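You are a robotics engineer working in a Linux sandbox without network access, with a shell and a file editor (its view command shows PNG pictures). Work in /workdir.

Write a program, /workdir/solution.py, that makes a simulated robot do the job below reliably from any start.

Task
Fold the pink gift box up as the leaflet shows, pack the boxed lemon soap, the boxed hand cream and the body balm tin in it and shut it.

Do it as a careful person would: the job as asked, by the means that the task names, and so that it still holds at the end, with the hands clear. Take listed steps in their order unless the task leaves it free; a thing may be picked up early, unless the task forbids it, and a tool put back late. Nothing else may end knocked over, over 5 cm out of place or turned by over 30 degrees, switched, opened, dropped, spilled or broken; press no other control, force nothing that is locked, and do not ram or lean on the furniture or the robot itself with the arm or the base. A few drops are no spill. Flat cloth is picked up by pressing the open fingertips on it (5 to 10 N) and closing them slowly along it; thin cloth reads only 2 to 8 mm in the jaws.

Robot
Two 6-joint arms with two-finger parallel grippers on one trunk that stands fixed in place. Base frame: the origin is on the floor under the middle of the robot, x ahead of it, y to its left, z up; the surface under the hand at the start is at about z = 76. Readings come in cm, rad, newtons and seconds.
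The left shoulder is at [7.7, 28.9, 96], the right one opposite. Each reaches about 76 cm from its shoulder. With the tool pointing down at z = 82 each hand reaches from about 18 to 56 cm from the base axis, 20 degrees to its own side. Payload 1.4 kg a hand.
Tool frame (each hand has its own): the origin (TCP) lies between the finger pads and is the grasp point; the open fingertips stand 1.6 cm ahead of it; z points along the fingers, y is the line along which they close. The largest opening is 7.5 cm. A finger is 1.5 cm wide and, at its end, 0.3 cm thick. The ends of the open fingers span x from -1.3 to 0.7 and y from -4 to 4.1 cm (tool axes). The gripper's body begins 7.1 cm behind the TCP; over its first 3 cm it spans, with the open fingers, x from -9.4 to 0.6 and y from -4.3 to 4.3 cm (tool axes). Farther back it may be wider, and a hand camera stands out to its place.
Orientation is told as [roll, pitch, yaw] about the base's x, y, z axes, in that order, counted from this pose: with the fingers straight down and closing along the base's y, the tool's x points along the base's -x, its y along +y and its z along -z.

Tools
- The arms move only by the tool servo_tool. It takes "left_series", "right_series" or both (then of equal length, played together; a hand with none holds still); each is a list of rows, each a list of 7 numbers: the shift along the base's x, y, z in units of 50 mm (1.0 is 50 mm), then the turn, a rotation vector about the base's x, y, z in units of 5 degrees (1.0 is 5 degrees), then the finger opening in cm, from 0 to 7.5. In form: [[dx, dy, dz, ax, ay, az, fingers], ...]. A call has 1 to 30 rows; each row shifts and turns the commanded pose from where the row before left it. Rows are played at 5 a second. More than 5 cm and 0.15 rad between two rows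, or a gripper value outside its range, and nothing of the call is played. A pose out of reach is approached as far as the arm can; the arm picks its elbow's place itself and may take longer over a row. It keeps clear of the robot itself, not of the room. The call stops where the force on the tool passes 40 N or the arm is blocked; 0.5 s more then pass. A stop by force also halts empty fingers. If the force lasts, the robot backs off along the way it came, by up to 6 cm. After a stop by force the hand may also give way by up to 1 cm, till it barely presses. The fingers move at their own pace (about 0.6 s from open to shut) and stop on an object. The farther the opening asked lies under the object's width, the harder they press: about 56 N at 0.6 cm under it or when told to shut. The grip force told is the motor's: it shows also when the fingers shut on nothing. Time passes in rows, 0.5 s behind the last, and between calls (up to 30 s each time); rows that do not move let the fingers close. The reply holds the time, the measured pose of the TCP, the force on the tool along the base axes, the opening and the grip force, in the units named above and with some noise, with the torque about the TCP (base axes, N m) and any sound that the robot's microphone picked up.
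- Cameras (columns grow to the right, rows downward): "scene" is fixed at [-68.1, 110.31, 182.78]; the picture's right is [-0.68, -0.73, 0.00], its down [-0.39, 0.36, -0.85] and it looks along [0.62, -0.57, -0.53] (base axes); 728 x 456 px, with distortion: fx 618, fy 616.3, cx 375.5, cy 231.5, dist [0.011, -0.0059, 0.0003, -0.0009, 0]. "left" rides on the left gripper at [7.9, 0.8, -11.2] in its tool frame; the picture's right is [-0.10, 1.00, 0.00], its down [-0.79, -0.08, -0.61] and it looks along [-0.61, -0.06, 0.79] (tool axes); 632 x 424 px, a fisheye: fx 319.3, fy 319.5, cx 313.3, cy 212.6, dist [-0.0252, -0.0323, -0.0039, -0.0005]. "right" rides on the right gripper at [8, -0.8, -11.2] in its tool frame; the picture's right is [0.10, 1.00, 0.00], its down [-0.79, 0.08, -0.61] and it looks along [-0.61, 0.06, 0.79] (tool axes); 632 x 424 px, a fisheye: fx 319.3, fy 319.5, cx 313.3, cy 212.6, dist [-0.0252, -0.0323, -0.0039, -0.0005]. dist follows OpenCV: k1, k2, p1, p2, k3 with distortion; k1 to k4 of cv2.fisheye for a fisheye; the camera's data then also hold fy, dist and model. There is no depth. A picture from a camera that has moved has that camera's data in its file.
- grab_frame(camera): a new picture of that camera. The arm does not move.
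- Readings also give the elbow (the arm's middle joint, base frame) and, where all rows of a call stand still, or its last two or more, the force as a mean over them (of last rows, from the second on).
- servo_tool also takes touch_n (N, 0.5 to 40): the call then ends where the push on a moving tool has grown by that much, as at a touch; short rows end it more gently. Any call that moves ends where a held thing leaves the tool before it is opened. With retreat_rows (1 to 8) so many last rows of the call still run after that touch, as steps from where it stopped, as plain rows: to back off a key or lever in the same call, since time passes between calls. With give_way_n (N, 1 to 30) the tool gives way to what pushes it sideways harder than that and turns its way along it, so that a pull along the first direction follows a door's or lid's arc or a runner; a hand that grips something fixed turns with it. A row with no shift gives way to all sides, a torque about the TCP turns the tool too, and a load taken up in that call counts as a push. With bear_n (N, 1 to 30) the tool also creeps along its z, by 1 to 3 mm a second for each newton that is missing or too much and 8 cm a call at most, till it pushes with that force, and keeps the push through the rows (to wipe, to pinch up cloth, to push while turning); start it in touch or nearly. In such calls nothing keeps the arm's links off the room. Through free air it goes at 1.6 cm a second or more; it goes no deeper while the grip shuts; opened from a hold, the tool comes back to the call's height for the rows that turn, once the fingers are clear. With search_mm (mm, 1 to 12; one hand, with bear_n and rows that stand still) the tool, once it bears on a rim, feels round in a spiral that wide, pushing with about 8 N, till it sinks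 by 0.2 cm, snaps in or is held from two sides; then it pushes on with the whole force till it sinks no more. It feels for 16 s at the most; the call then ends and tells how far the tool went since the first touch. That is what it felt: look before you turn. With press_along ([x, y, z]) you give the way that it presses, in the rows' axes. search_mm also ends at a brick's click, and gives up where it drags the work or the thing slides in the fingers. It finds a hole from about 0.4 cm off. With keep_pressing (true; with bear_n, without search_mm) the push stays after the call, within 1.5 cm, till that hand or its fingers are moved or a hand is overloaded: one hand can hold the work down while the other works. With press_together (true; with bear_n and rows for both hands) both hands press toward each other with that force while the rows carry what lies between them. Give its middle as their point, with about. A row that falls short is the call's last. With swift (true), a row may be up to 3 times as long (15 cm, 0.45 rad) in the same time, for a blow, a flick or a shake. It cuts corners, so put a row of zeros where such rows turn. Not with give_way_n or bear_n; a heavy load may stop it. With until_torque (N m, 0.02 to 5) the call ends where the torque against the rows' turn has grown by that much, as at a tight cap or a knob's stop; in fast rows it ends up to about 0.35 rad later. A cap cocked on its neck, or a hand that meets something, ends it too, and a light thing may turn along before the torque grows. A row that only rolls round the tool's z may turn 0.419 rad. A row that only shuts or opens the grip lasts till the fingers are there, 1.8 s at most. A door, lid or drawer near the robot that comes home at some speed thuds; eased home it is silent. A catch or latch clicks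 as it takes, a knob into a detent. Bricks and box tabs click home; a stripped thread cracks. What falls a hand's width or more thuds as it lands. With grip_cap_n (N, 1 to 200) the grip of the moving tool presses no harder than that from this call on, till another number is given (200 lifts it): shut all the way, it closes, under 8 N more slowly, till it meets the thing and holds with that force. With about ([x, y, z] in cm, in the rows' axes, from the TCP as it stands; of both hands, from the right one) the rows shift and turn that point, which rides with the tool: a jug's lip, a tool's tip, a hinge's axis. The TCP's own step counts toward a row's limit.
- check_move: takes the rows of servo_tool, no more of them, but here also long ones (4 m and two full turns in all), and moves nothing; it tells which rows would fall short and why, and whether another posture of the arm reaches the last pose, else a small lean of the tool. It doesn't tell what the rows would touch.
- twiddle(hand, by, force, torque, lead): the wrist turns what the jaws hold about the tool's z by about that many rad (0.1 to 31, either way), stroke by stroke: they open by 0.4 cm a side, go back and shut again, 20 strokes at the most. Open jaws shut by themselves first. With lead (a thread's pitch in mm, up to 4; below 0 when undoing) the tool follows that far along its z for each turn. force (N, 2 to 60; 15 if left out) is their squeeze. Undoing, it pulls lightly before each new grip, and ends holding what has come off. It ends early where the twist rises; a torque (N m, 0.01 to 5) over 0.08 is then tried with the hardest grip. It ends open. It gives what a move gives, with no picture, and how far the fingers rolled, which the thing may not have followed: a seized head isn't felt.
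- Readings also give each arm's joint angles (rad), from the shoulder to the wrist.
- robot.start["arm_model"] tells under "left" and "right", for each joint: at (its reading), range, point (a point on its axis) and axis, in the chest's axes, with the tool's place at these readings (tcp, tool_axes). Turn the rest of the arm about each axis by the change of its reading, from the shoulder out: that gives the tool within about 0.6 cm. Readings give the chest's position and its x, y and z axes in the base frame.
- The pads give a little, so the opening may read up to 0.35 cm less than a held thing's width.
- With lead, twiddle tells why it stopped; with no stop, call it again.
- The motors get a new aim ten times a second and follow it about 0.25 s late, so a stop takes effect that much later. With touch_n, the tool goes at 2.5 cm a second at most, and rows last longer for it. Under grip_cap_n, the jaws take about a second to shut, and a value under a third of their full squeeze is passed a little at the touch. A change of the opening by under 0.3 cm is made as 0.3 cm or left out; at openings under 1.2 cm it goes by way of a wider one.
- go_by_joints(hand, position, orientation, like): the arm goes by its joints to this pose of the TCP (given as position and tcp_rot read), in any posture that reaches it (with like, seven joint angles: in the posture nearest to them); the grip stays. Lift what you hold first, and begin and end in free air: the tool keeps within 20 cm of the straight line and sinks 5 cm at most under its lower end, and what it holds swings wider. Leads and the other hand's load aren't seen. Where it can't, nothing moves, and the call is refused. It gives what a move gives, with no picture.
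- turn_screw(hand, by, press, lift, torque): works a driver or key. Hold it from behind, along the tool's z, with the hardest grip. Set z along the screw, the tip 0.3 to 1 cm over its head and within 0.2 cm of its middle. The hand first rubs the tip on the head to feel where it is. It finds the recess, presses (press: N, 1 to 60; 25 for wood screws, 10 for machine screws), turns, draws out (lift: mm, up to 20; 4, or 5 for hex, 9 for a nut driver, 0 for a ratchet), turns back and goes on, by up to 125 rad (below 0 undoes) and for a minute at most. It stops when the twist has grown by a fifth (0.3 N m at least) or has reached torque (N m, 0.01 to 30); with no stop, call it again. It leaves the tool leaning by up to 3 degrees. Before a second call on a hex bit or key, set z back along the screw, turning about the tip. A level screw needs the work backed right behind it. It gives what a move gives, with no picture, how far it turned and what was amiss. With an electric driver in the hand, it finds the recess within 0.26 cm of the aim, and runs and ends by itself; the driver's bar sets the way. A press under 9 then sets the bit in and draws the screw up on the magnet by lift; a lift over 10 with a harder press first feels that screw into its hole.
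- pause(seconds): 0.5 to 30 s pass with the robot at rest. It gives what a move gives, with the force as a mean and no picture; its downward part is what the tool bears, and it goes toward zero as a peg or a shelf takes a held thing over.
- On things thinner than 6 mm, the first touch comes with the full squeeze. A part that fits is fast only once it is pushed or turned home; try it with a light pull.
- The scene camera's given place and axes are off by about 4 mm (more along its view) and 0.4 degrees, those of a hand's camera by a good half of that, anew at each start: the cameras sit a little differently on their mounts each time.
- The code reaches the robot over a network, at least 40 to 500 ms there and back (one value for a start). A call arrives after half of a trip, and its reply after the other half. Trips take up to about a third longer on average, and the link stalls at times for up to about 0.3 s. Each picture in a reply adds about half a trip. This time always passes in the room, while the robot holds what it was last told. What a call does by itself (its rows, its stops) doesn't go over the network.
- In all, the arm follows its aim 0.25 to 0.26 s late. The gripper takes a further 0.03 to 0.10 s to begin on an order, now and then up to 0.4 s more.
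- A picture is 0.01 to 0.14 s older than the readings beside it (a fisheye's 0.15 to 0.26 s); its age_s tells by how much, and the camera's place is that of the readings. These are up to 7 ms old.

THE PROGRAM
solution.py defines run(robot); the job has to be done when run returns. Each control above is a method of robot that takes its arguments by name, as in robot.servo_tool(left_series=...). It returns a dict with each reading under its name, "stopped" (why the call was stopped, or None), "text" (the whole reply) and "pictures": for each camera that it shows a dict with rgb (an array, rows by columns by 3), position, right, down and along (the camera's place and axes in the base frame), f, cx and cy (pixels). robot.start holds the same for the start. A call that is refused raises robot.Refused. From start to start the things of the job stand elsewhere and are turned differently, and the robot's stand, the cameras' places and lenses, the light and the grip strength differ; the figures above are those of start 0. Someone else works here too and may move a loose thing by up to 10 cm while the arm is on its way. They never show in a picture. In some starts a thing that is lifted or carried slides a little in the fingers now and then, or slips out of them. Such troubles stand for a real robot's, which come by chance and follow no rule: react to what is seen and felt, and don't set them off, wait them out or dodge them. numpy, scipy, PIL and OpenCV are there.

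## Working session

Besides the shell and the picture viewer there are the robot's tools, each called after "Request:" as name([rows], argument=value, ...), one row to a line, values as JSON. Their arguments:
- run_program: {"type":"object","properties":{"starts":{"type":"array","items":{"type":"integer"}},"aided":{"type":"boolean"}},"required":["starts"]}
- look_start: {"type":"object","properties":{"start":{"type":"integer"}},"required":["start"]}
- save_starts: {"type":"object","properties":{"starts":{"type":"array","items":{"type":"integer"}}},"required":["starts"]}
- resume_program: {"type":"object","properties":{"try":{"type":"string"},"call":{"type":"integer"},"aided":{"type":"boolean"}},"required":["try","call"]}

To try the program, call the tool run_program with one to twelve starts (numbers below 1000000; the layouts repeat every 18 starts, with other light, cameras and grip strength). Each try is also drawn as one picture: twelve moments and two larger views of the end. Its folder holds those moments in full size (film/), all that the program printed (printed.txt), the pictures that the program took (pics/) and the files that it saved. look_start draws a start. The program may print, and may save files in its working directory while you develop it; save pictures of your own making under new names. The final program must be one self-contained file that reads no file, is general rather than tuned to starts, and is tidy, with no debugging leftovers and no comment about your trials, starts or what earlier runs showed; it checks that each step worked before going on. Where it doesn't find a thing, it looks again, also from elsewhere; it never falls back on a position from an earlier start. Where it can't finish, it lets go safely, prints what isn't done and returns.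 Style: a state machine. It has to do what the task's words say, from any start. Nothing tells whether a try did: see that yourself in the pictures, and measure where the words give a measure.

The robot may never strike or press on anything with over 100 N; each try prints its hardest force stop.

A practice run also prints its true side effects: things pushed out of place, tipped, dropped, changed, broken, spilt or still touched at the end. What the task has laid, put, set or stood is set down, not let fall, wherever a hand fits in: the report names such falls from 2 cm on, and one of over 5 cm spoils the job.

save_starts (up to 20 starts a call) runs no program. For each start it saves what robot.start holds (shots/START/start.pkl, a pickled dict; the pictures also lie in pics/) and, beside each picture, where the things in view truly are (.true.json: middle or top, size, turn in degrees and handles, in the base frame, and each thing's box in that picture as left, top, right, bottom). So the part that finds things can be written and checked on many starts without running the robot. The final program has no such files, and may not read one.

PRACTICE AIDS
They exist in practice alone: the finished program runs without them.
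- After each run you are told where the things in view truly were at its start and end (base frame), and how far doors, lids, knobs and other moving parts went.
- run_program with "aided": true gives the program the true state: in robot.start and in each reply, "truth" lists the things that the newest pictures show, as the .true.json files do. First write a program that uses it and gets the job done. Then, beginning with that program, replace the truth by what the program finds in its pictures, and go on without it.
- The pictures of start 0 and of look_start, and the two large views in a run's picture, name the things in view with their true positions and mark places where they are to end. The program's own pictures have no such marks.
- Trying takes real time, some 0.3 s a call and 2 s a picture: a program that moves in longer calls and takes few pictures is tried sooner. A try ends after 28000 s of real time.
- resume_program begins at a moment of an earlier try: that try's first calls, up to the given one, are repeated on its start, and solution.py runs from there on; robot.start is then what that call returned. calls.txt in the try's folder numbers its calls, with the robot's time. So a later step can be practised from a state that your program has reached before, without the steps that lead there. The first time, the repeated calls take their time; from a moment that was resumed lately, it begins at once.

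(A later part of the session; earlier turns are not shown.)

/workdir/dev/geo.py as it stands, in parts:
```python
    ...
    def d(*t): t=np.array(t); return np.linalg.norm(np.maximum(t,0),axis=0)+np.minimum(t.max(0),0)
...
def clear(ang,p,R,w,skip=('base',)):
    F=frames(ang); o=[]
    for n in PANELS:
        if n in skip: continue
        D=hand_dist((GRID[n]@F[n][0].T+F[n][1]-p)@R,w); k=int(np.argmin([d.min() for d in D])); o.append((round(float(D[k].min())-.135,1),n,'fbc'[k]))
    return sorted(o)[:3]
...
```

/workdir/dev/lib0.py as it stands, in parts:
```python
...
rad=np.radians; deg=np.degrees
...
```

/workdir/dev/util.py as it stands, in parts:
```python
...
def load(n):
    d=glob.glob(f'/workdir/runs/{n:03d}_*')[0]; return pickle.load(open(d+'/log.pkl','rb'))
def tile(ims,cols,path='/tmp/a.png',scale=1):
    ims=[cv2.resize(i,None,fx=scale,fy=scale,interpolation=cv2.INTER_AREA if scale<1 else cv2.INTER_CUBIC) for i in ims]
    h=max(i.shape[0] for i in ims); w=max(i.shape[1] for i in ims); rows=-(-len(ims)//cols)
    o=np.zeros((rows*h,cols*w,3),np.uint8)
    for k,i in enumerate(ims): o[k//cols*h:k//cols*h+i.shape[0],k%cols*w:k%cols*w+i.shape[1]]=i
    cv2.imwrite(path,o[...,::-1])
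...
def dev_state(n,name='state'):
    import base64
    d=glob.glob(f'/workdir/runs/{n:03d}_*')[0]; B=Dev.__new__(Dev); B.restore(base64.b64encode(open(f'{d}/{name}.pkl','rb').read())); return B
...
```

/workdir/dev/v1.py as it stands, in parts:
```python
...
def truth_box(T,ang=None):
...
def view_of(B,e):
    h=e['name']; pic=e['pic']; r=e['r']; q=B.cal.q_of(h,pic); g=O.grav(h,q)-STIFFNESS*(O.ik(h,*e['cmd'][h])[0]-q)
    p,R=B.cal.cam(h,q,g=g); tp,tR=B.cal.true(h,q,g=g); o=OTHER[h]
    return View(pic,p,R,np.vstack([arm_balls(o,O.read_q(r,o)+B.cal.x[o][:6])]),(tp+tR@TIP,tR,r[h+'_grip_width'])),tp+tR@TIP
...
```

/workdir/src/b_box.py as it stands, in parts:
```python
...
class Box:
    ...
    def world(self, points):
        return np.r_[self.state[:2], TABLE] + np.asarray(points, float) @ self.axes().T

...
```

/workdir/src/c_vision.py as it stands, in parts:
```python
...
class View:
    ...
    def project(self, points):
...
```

View /tmp/a.png

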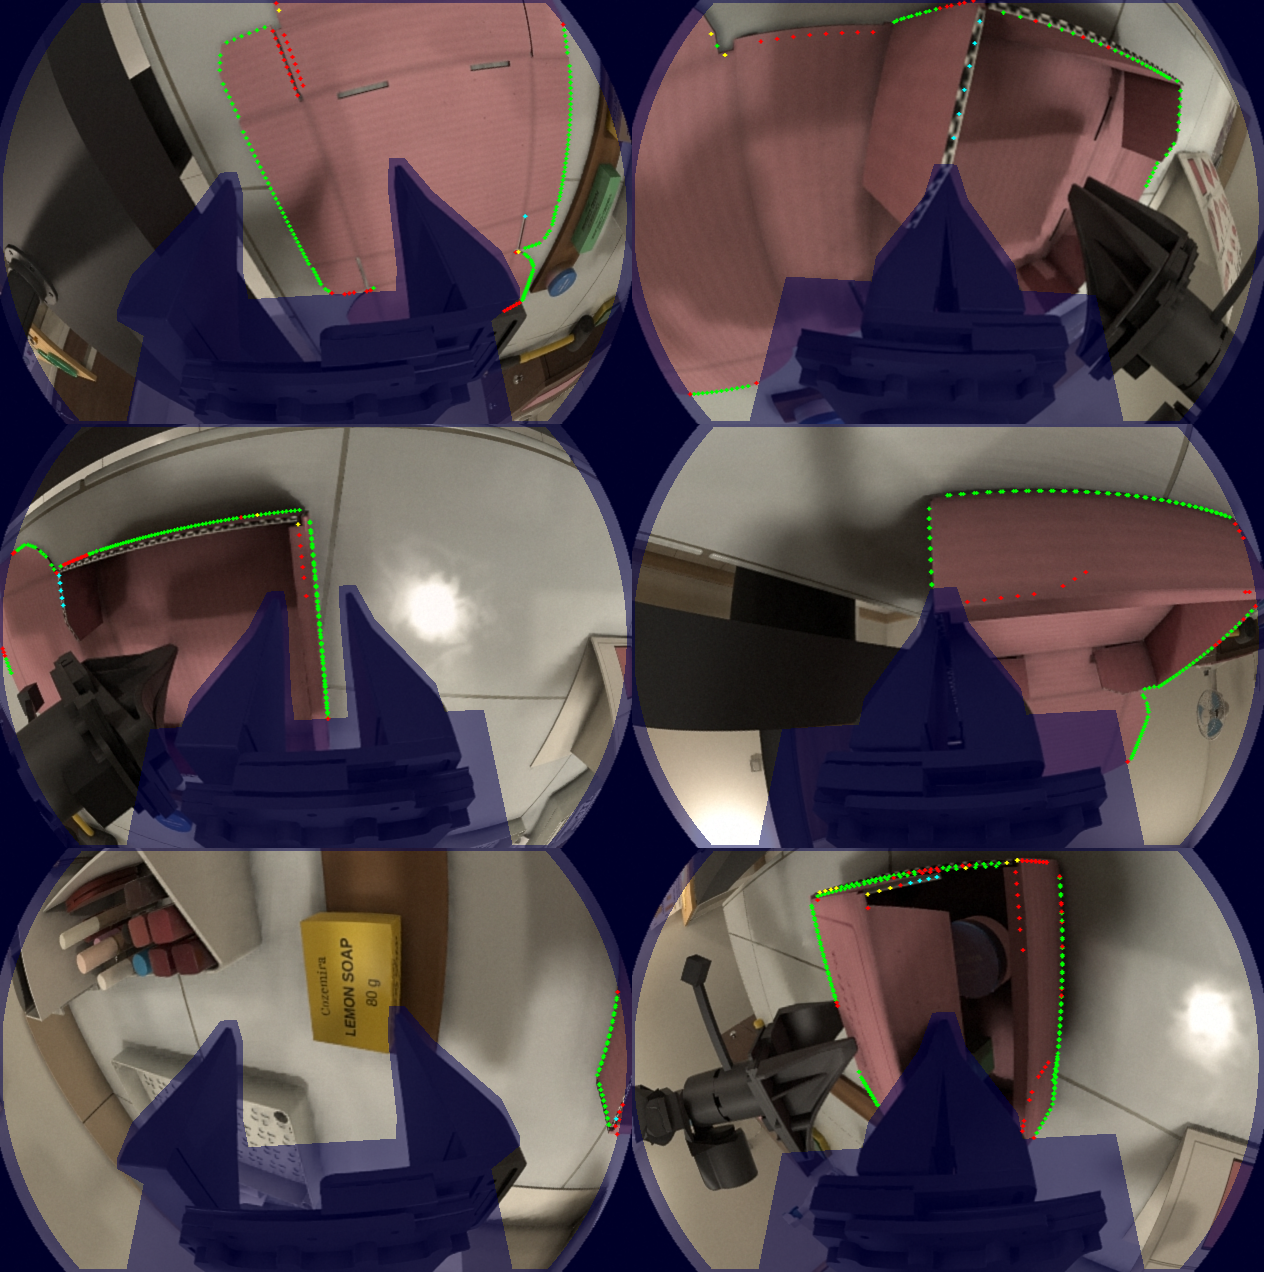

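```bash
cd /workdir/dev; cat > v2.py <<'E'
from v1 import *
B=O.dev_state(7); L=O.load(7); S=36
uu,vv=np.meshgrid(np.arange(-15,15,1/S),np.arange(21,-35.5,-1/S)); acc=np.zeros(uu.shape+(3,)); wt=np.zeros(uu.shape)+1e-9
for e in L[:14]:
    tb=truth_box(e['r']['truth']+e['truth']); v,tip=view_of(B,e); tb.cov=np.diag(np.r_[.8,.8,rad(2),np.full(14,1e-3)]**2); F=Fit(v,tb,np.r_[.2,.2,.3,rad([.35]*3)]); v.position,v.axes=F.position,F.axes
    P=F.box.world(np.stack([uu,vv,np.full_like(uu,.27)],-1)); px=v.project(P).astype(np.float32); d=P-v.position; n=norm(d,axis=2)
    w=cv2.remap(v.clear.astype(np.float32),px[...,0],px[...,1],1)*((-d[...,2]/n)**3/n)**8*1e10; im=cv2.remap(v.rgb,px[...,0],px[...,1],cv2.INTER_CUBIC); acc+=im*w[...,None]; wt+=w
im=np.clip(acc/wt[...,None]*1.4,0,255).astype(np.uint8); ov=im.copy()
for n,(_,_,_,o) in BLANK.panels.items():
    for p in o: cv2.circle(ov,(int((p[0]+15)*S),int((21-p[1])*S)),2,(0,255,0),-1)
c=lambda u0,u1,v0,v1:ov[int((21-v1)*S):int((21-v0)*S),int((u0+15)*S):int((u1+15)*S)]
O.tile([c(-15,-2,6,21),c(2,15,6,21),c(2,15,-35.5,-20.5),c(-15,-2,-21,-6),c(2,15,-21,-6),c(-15,-2,-35.5,-20.5)],3)
E
python3 v2.py
```

```text
(no output)
```

View /tmp/a.png

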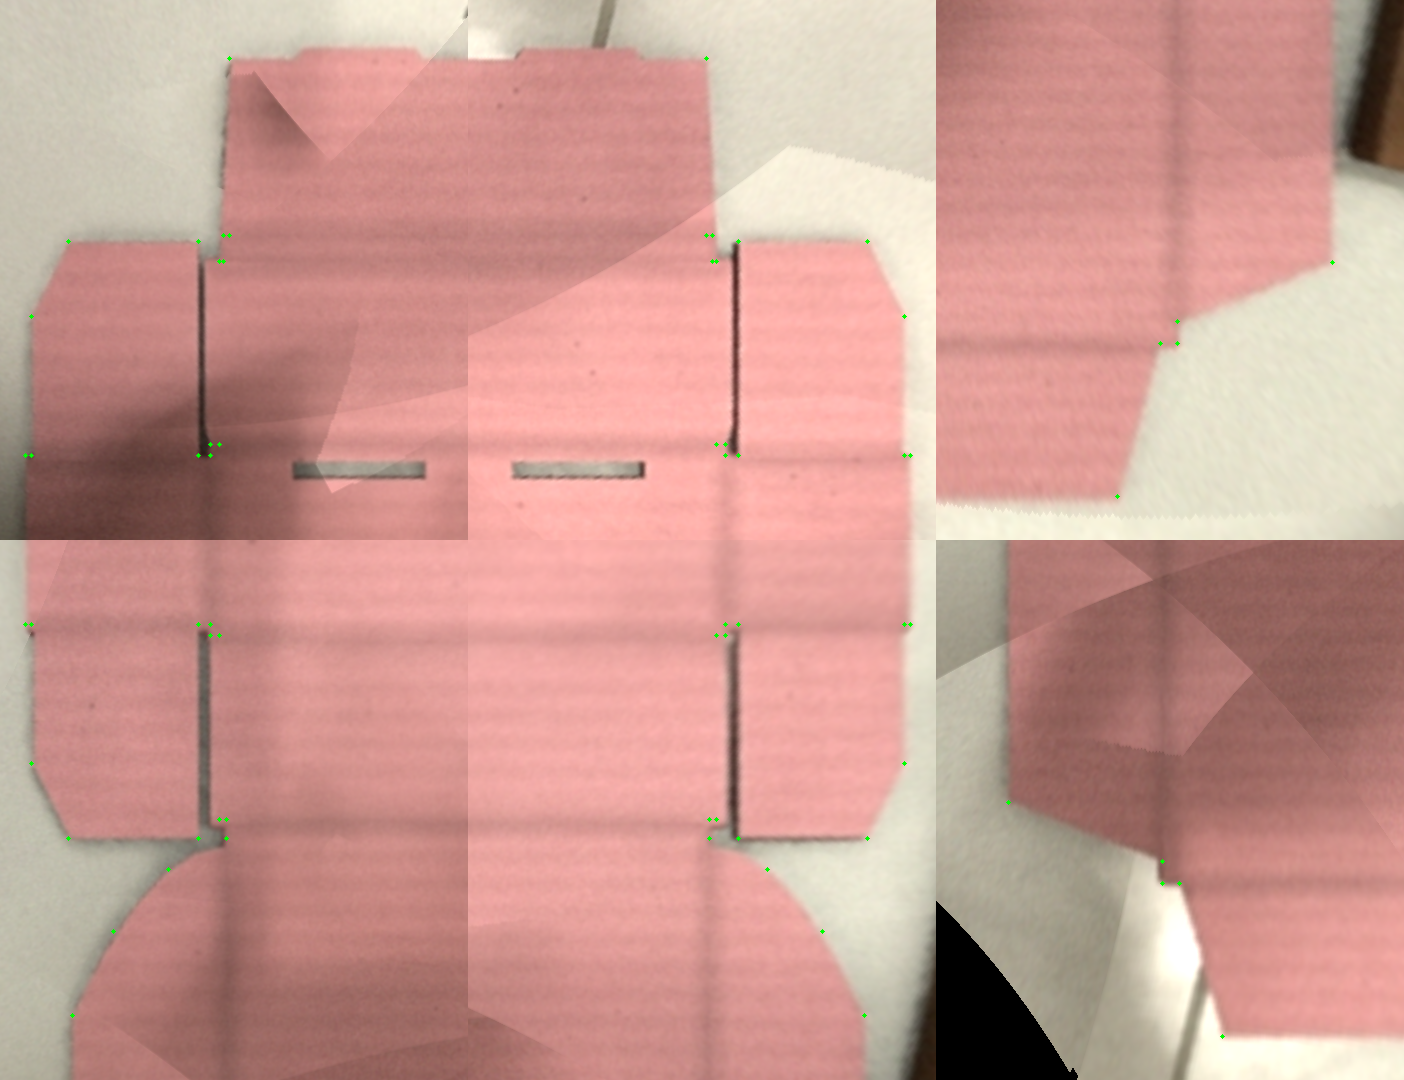

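```bash
cd /workdir; for n in 021 039 040 042 043 044 046 047 048; do d=$(ls -d runs/${n}_*); echo "== $n"; sed -n '/^def run/,$p' $d/solution.py | cut -c1-260; done
```

```text
== 021
def run(robot):
    B=D2(robot); B.restore(BLOB); B.fly('left',[28,22,92],R_DOWN); X=np.array([1.,0,0]); Y=np.array([0,1.,0]); Rh=hand(0,0,-20)
    for k in range(2): pinch(B,'right',14.29*X-4*Y,X,90,P=22)
    B.fly('right',[34,-26,90],hand(60)); B.hold('left',1,3,Rh,18); B.sync()
    side(B,'right',1,-4,20); B.snap('right'); B.fly('right',[30,-28,92],R_DOWN); B.sync(); B.drag('left',38,-5); B.up('left')
    for k in range(2): pinch(B,'left',-14.29*X+3*Y,-X,-90)
    B.snap('left'); B.fly('left',[28,22,92],R_DOWN); B.hold('right',-1,-3,hand(0,0,20),18); B.sync()
    side(B,'left',-1,4,20); B.snap('left'); B.snap('right'); B.snap('scene')
    B.save(); B.keep()
== 039
def run(robot):
    B=D2(Count(robot,180)); B.restore(BLOB)
    B.up('left'); B.sync(); park(B,'left'); holdb(B,'right',-4,u=2)
    overfold3(B,'left',-1,60); park(B,'right'); B.sync(); move_box(B,'left',-1,2,[33,-10,np.pi]); park(B,'left'); holdb(B,'right',-11); mark(B,'s1')
    for su in (-1,1): turn_ear(B,'left',su,1,142,4.5,3.4); B.sync()
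    park(B,'left'); park(B,'right'); holdb(B,'left',12,15)
    for su in (-1,1): turn_ear(B,'right',su,-1,142,4.5,3.4); B.sync()
    park(B,'right'); park(B,'left'); B.sync(); mark(B,'s2'); h='left'; u=-1.5
    pinch(B,h,np.array([u,19.38,0]),Y,0,cap=11,steps=(14,28))
    pinch(B,h,np.array([u,19.3,0]),Y,0,cap=11,steps=(15,28)); mark(B,'s3'); B.save()
== 040
def run(robot):
    B=D2(Count(robot,281)); B.restore(BLOB); h='left'
    prefold(B,h); mark(B,'s4'); u=-1
    b0=tr(B,'wall top')+tr(B,'inner wall'); b0=60 if b0>200 else b0
    approach(B,h,u); mark(B,'s5')
    track(B,h,*fork(85,b0-5,u,Mb=0),'land')
    for b in (70,80,90,100,110,120,132,144,156,168):
        track(B,h,*fork(85,b,u,r=np.interp(b,[120,168],[3,2.8]),Mb=22*np.clip((b-b0)/45,0,1)),b)
    B.snap('right')
    B.do(h,[([u,8.35,2.4],[0,-3,-4],hand(0),0.)],None,v=.4,w=.06); grip(B,h,0,2); B.tell(h,'shut'); print(B.r['text'][-200:]); B.snap('right'); B.snap(h); mark(B,'s6'); B.save()
== 042
def run(robot):
    B=D2(Count(robot,209)); B.restore(BLOB); pass
    for su in (-1,1): turn_ear(B,'left',su,1,151,4.5,3.4); B.sync()
    park(B,'left'); park(B,'right'); holdb(B,'left',12,15)
    for su in (-1,1): turn_ear(B,'right',su,-1,148,4.5,3.4); B.sync()
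    park(B,'right'); park(B,'left'); B.sync(); move_box(B,'left',-1,2,[31.6,-15,np.pi]); mark(B,'s2'); h='left'; u=-2.5
    pinch(B,h,np.array([u,19.38,0]),Y,0,cap=11,steps=(13,25))
    pinch(B,h,np.array([u,19.3,0]),Y,0,cap=11,steps=(13,25)); B.fly(h,[28,10,90],hand(0)); mark(B,'s3')
    prefold(B,h,-4); mark(B,'s4'); u=-2.5
    b0=tr(B,'wall top')+tr(B,'inner wall'); b0=60 if b0>200 else b0
    approach(B,h,u); mark(B,'s5')
    track(B,h,*fork(86,max(b0,55),u,Mb=0),'land')
    for b in (70,80,90,100,110,120,132,144,156,168):
        track(B,h,*fork(86,b,u,r=np.interp(b,[120,168],[3,2.8]),Mb=22*np.clip((b-b0)/45,0,1)),b)
    B.snap('right')
    B.do(h,[([u,8.35,2.4],[0,-3,-4],hand(0),0.)],None,v=.4,w=.06); grip(B,h,0,2); B.tell(h,'shut'); print(B.r['text'][-200:]); B.snap('right'); B.snap(h); mark(B,'s6'); B.save()
== 043
def run(robot):
    B=D2(Count(robot,291)); B.restore(BLOB); h='left'
    prefold(B,h,-3); mark(B,'s4'); u=-2.5
    b0=tr(B,'wall top')+tr(B,'inner wall'); b0=60 if b0>200 else b0; f0=tr(B,'front wall'); f0=32 if f0>100 else f0
    B.sync(); approach(B,h,u,f0); mark(B,'s5')
    if tr(B,'front wall')<70: return
    track(B,h,*fork(86,max(b0,55),u,Mb=0),'land')
    for b in (70,80,90,100,110,120,132,144,156,168):
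        track(B,h,*fork(86,b,u,r=np.interp(b,[120,168],[3,2.8]),Mb=22*np.clip((b-b0)/45,0,1)),b)
    B.snap('right')
    B.do(h,[([u,8.35,2.4],[0,-3,-4],hand(0),0.)],None,v=.4,w=.06); grip(B,h,0,2); B.tell(h,'shut'); B.snap('right'); B.snap(h); mark(B,'s6'); B.save()
== 044
def run(robot):
    B=D2(Count(robot,333)); B.restore(BLOB); h='left'
    grip(B,h,0,2,grip_cap_n=10); B.tell(h,'cap')
    R=hand(0,-26); B.do(h,[([-4,8.3,3.2],[-3,0,0],hand(0,-12)),([-5.5,8.3,3.2],[-3,0,0],R)],None,v=.6,w=.06,tag='lean')
    for z,F in ((2.4,4),(2,9),(1.6,15),(1.4,22)): B.do(h,[([-5.5,8.3,z],[0,0,-F])],R,M=np.array([0,.1*F,0]),v=.4,tag=z)
    B.snap('right'); grip(B,h,3,grip_cap_n=200); B.do(h,[[-5.5,8.3,8]],hand(0,-10),tag='off'); B.snap(h); mark(B,'s7'); B.save()
== 046
def run(robot):
    B=D2(Count(robot,343)); B.restore(BLOB); h='left'
    B.up('right',12); B.sync(); R=hand(0,0,-22)
    B.fly('right',[32,-32,92],hand(0))
    B.over(h,[0,8,8],hand(-90),g=0); B.follow(h,[[0,8,6.2]],hand(-90)); B.do(h,[([0,8,5.3],-28*UP)],hand(-90),v=.5,tag="press"); B.do(h,[[0,8,7.5]],hand(-90),tag="off"); B.follow(h,[[0,8.3,6.5]],R); B.do(h,[([0,8.3,5.6],-14*UP)],R,tag="hold")
    ear_again(B,'right',1,-1,last=150); ear_again(B,'right',-1,-1,last=150); B.fly('right',[32,-38,92],hand(0))
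    B.do(h,[[0,8,9]],R,tag='off'); B.sync()
    take_side(B); shift(B,[33,-7,0],0); mark(B,'s8'); raise_lid(B); mark(B,'s9')
    B.snap('right'); b,l=lidnow(B); print(b,l)
    if b<30: B.save(); return
    shift(B,[33,-2,-12]); wing(B,-1,b,l); mark(B,'s10')
    shift(B,[32,-2,-30]); wing(B,1,b,l); mark(B,'s11'); B.save()
== 047
def run(robot):
    B=D2(Count(robot,343)); B.restore(BLOB); h='left'
    B.up('right',12); B.sync(); R=hand(0,0,-20)
    B.fly('right',[32,-32,92],hand(0))
    B.over(h,[0,8,8],hand(-90),g=0); B.follow(h,[[0,8,6.2]],hand(-90)); B.do(h,[([0,8,5.3],-28*UP)],hand(-90),v=.5,tag="press"); B.do(h,[[0,8,7.5]],hand(-90),tag="off"); B.hold(h,0,3,R,15,z0=9)
    ear_again(B,'right',1,-1,last=125); ear_again(B,'right',-1,-1,last=110); B.fly('right',[32,-38,92],hand(0))
    B.do(h,[[0,3,9]],R,tag='off'); B.sync()
    take_side(B); shift(B,[33,-7,0],0); mark(B,'s8'); raise_lid(B); mark(B,'s9')
    B.snap('right'); b,l=lidnow(B); print(b,l)
    if b<30: B.save(); return
    shift(B,[33,-2,-12]); wing(B,-1,b,l); mark(B,'s10')
    shift(B,[32,-2,-30]); wing(B,1,b,l); mark(B,'s11'); B.save()
== 048
def run(robot):
    B=D2(Count(robot,382)); B.restore(BLOB); h='left'
    grip(B,h,3); B.follow(h,[PW],RW,tol=.3,n=2); grip(B,h,0)
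    raise_lid(B); mark(B,'s9')
    B.snap('left'); b,l=lidnow(B); print(b,l)
    if b<30: B.save(); return
    shift(B,[33,0,-12]); wing(B,-1,b,l); mark(B,'s10'); B.snap('left'); b,l=lidnow(B)
    shift(B,[32,-1,-30]); wing(B,1,b,l); mark(B,'s11'); B.snap('left'); b,l=lidnow(B)
    shift(B,[33,-8,-5]); flap(B,b,l); mark(B,'s12'); B.save()
```

```bash
cd /workdir; cut -c1-120 runs/021_start5/printed.txt | head -24; echo; cut -c1-130 runs/039_start5/printed.txt | head -8; echo;  cut -c1-150 runs/043_start5/printed.txt | sed 's/[FN]be=[0-9]* //g; s/[FN]s=[0-9]* //g'| head -42; echo; cut -c1-150 runs/044_start5/printed.txt | sed 's/[FN]be=[0-9]* //g; s/[FN]s=[0-9]* //g'
```

```text
shut r [ 7.6 -3.9  0.4] ln -2 -0 F [ 0  1 22] g 6.6 12  |36.0,-5.2,-178,t0
8 r [ 7.6 -3.8  0.4] ln 8 0 F [ 1  1 22] g 6.6 9 Fs=13 |36.0,-5.2,-178,t0
14 r [ 7.7 -3.7  0.4] ln 14 1 F [ 1  0 23] g 6.5 12 Fs=21 |36.0,-5.2,-178,t0
20 r [ 8.2 -3.8  0.5] ln 20 0 F [-1  1 23] g 5.2 0 Fs=8 |36.0,-5.2,-178,t0
off r [ 7.  -4.3  5.6] ln 20 -1 F [-1 -1 -1] g 7.5 0 Fs=8 |36.0,-5.2,-178,t0
shut r [ 7.8 -3.7  0.4] ln -2 0 F [-3  0 22] g 6.4 9 Fs=8 |36.4,-5.1,-178,t0
8 r [ 7.8 -3.6  0.4] ln 8 0 F [ 1  0 22] g 6.3 12 Fs=20 |36.4,-5.1,-178,t0
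14 r [ 8.  -3.5  0.5] ln 14 0 F [ 0  0 22] g 6.1 9 Fs=28 |36.4,-5.1,-178,t0
20 r [ 8.9 -3.4  0.5] ln 21 0 F [ 1  0 21] g 5.2 6 Fs=33 |36.3,-5.1,-178,t0
off r [ 7.2 -4.2  5.6] ln 20 -1 F [-1 -1 -1] g 7.5 0 Fs=12 |36.1,-5.1,-178,t0
25 r [13.7 -4.1  1. ] ln -11 30 F [ 6 -1  0] g 7.5 2 Fs=20 |36.1,-5.1,-178,t0
40 r [13.5 -4.   1.7] ln -10 30 F [9 0 0] g 7.5 2 Fs=28 |36.1,-5.1,-178,t0
55 r [12.9 -4.3  2.2] ln -9 30 F [ 8 -1 -1] g 7.5 1 Fs=34 |35.9,-5.1,-179,t0
f+ r [ 9.6 -4.2  4.1] ln -11 30 F [ 7 -1  1] g 7.5 2 Fs=80 |35.8,-5.1,-179,t0
f+ r [ 9.1 -4.1  3.6] ln -11 30 F [ 6 -1  2] g 7.5 1 Fs=86 |35.8,-5.1,-179,t0
f+ r [ 8.4 -4.1  3.5] ln -10 30 F [ 7 -1  2] g 7.5 2 Fs=99 |35.8,-5.1,-179,t0
free r [11.4 -4.   3.7] ln -9 30 F [-2  0  1] g 7.5 0 Fs=59 |35.8,-5.1,-179,t0
drag l [2.1 4.  0.3] ln 4 -20 F [-1 -1  4] g 0.0 40 Fs=48 |38.1,-5.7,178,t0
shut l [-7.6  3.2  0.6] ln 2 -0 F [-1 -2 23] g 6.7 12 Fs=48 |37.9,-5.7,178,t0
8 l [-7.5  3.2  0.6] ln -7 -0 F [-2 -1 23] g 6.6 9 Fs=48 Ns=13 |37.9,-5.7,178,t0
14 l [-7.5  3.3  0.6] ln -14 0 F [-1  1 22] g 6.5 12 Fs=48 Ns=22 |37.9,-5.7,178,t0
20 l [-8.3  3.3  0.5] ln -21 -0 F [ 1 -1 23] g 5.8 6 Fs=48 Ns=28 |37.9,-5.7,178,t0
off l [-7.7  3.6  5.8] ln -21 1 F [-1  1 -2] g 7.5 0 Fs=48 Ns=10 |38.0,-5.7,178,t0
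shut l [-7.4  2.6  0.7] ln 2 -0 F [ 0  0 24] g 6.6 14 Fs=48 Ns=10 |37.8,-5.7,178,t0

press l [-6.5  3.2  2.9] ln 14 -20 F [-5  1 12] g 0.0 43 Fbe=-2 Fs=84 Nbe=-9 Nfe=-9 Ns=140 |38.2,-5.8,174,t0
dwell l [-6.3  3.2  2.6] ln 14 -20 F [-6  0 11] g 0.0 44 Fbe=-2 Fs=84 Nbe=-25 Nfe=-25 Ns=145 |38.2,-5.8,174,t0
free l [-10.5   3.3   3.8] ln 14 -19 F [ 2 -2 -1] g 0.0 44 Fbe=-2 Fs=84 Nbe=-10 Nfe=-10 Ns=85 |38.2,-5.8,174,t0
pinched l [-8.9  2.2  2.7] ln 1 0 F [ 1 -1  2] g 0.2 57 Ffe=-2 Fs=84 Nbe=-10 Nfe=-10 Ns=89 |38.0,-6.1,174,t0
moved2 l [-9.2  2.   3. ] ln 0 0 F [-1  3  0] g 0.2 57 Ffe=-2 Fs=84 Nbe=-10 Nfe=-10 Ns=89 |33.5,-10.4,179,t0
MARK s1 209
shut l [-6.9 12.3  3.5] ln 0 -0 F [-2  2  2] g 0.2 57 Fbe=-2 Nbe=-10 Nfe=30 Ns=89 |33.4,-10.3,180,t1
end l [-6.2  4.1  3.6] ln 1 -1 F [-2 -2 -1] g 0.2 57 Fbe=-2 Nbe=-10 Nfe=140 Ns=87 |33.4,-10.3,180,t0

under l [-2.4 18.1  0.7] ln 1 -37 F [0 2 0] g 3.5 0 Ffe=87 Nfe=81 fw=2 iw=10 wt=4 |32.1,-14.8,180,t0
raised l [-2.5 15.1  5.3] ln 0 -34 F [1 4 0] g 3.5 2 Ffe=87 Nfe=81 fw=24 iw=21 wt=14 |32.1,-14.8,180,t0
pinched l [-2.5 14.3  6. ] ln -0 -34 F [1 1 0] g 0.2 56 Ffe=87 Nfe=81 fw=38 iw=12 wt=6 |32.1,-14.8,180,t0
66 l [-2.7 11.7  7.8] ln -0 -1 F [-3  3 -1] g 0.2 57 Ffe=87 Nfe=83 fw=54 iw=22 wt=14 |32.1,-14.8,180,t0
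102 l [-2.6 13.1  3.3] ln 0 22 F [-2  3  3] g 0.2 57 Ffe=87 Nfe=83 fw=2 iw=96 wt=14 |32.1,-14.8,180,t0
free l [-2.9 13.3 10.3] ln -0 -9 F [ 2 -3  0] g 5.0 0 Ffe=87 Nfe=83 fw=16 iw=55 wt=5 |32.1,-14.8,180,t0
MARK s4 309
in l [-2.3 13.2  0.5] ln -1 -48 F [-1  2  1] g 7.5 0 Ffe=87 Nfe=83 fw=16 iw=55 wt=5 |32.1,-14.8,180,t0
70 l [-2.2  9.9  3.7] ln -1 -55 F [ 0  4 -2] g 7.5 2 Ffe=87 Nfe=85 fw=66 iw=55 wt=5 |32.1,-14.8,180,t0
f800 l [-2.2  9.1  4. ] ln 1 -55 F [ 2  3 -4] g 7.5 2 Ffe=88 Nfe=87 fw=77 iw=55 wt=5 |32.1,-14.8,180,t0
f860 l [-2.2  8.9  4.1] ln 1 -55 F [0 4 0] g 7.5 1 Ffe=88 Nfe=88 fw=81 iw=55 wt=5 |32.1,-14.8,180,t0
f880 l [-2.3  8.8  4.1] ln 0 -54 F [ 0  4 -1] g 7.5 1 Ffe=88 Nfe=88 fw=81 iw=55 wt=5 |32.1,-14.8,180,t0
MARK s5 317
land e [ 0.9 -1.3] t-54/-56 w4.8/4.9 Ffe=92 Nfe=92 fw=91 iw=55 wt=4 |32.1,-14.8,180,t0
70 e [ 0.3 -0.3] t-47/-50 w4.7/4.6 Ffe=89 Nfe=88 fw=83 iw=64 wt=6 |32.1,-14.8,180,t0
80 e [-0.2  0.3] t-40/-43 w4.5/4.6 Ffe=88 Nfe=88 fw=78 iw=85 wt=9 |32.1,-14.8,180,t0
90 e [-0.4  0.4] t-33/-35 w4.3/4.3 Ffe=88 Nfe=89 fw=78 iw=97 wt=11 |32.1,-14.8,180,t0
100 e [-0.   0.1] t-26/-28 w4.0/4.0 Ffe=88 Nfe=93 fw=81 iw=98 wt=11 |32.1,-14.8,180,t0
110 e [-0.   0.4] t-18/-20 w3.8/3.8 Ffe=89 Nfe=89 fw=84 iw=111 wt=12 |32.1,-14.8,180,t0
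120 e [0.3 0.4] t-11/-13 w3.5/3.5 Ffe=89 Nfe=89 fw=86 iw=116 wt=12 |32.1,-14.8,180,t0
132 e [0.5 0.2] t-1/-4 w3.2/3.0 Ffe=89 Nfe=89 fw=88 iw=123 wt=12 |32.1,-14.8,180,t0
144 e [ 0.5 -0.3] t-0/-4 w2.7/2.5 Ffe=90 Nfe=90 fw=89 iw=129 wt=12 |32.1,-14.8,180,t0
156 e [ 0.8 -0.5] t-1/-5 w2.2/2.3 Ffe=90 Nfe=90 fw=90 iw=131 wt=13 |32.1,-14.8,180,t0
168 e [ 0.8 -0.7] t-1/-6 w1.6/1.8 Ffe=90 Nfe=90 fw=90 iw=129 wt=25 |32.1,-14.8,180,t0
shut l [-2.1  7.8  3.2] ln 0 -2 F [0 2 7] g 0.8 57 Ffe=90 Nfe=90 fw=91 iw=124 wt=54 |32.1,-14.8,180,t0
MARK s6 333

cap l [-2.1  7.8  3.2] ln 0 -2 F [0 1 7] g 0.9 13 Ffe=90 Nfe=90 fw=90 iw=121 wt=55 |32.1,-14.8,180,t0
lean l [-2.4  7.7  3.4] ln -19 -2 F [6 0 3] g 0.9 13 Ffe=90 Nfe=90 fw=90 iw=120 wt=57 |32.1,-14.8,180,t0
2.4 l [-2.5  7.7  3.5] ln -20 -3 F [ 9 -3  9] g 0.9 14 Ffe=90 Nfe=90 fw=90 iw=120 wt=58 |32.1,-14.8,180,t0
2 l [-2.7  7.6  3.4] ln -22 -4 F [ 7 -2 14] g 1.0 13 Ffe=90 Nfe=90 fw=90 iw=120 wt=58 |32.1,-14.8,180,t0
1.6 l [-3.3  7.6  2.3] ln -23 -4 F [ 5  0 16] g 1.0 11 Ffe=90 Nfe=90 fw=90 iw=120 wt=59 |32.1,-14.8,180,t0
1.4 l [-3.3  7.6  2.2] ln -23 -4 F [ 6 -1 24] g 1.0 10 Ffe=90 Nfe=90 fw=90 iw=119 wt=60 |32.1,-14.8,180,t0
TEXT heard: click, click
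off l [-5.3  8.5  7.2] ln -11 0 F [ 2 -3  0] g 3.0 0 Ffe=90 Nfe=90 fw=90 iw=103 wt=76 |32.1,-14.8,180,t0
MARK s7 343
```

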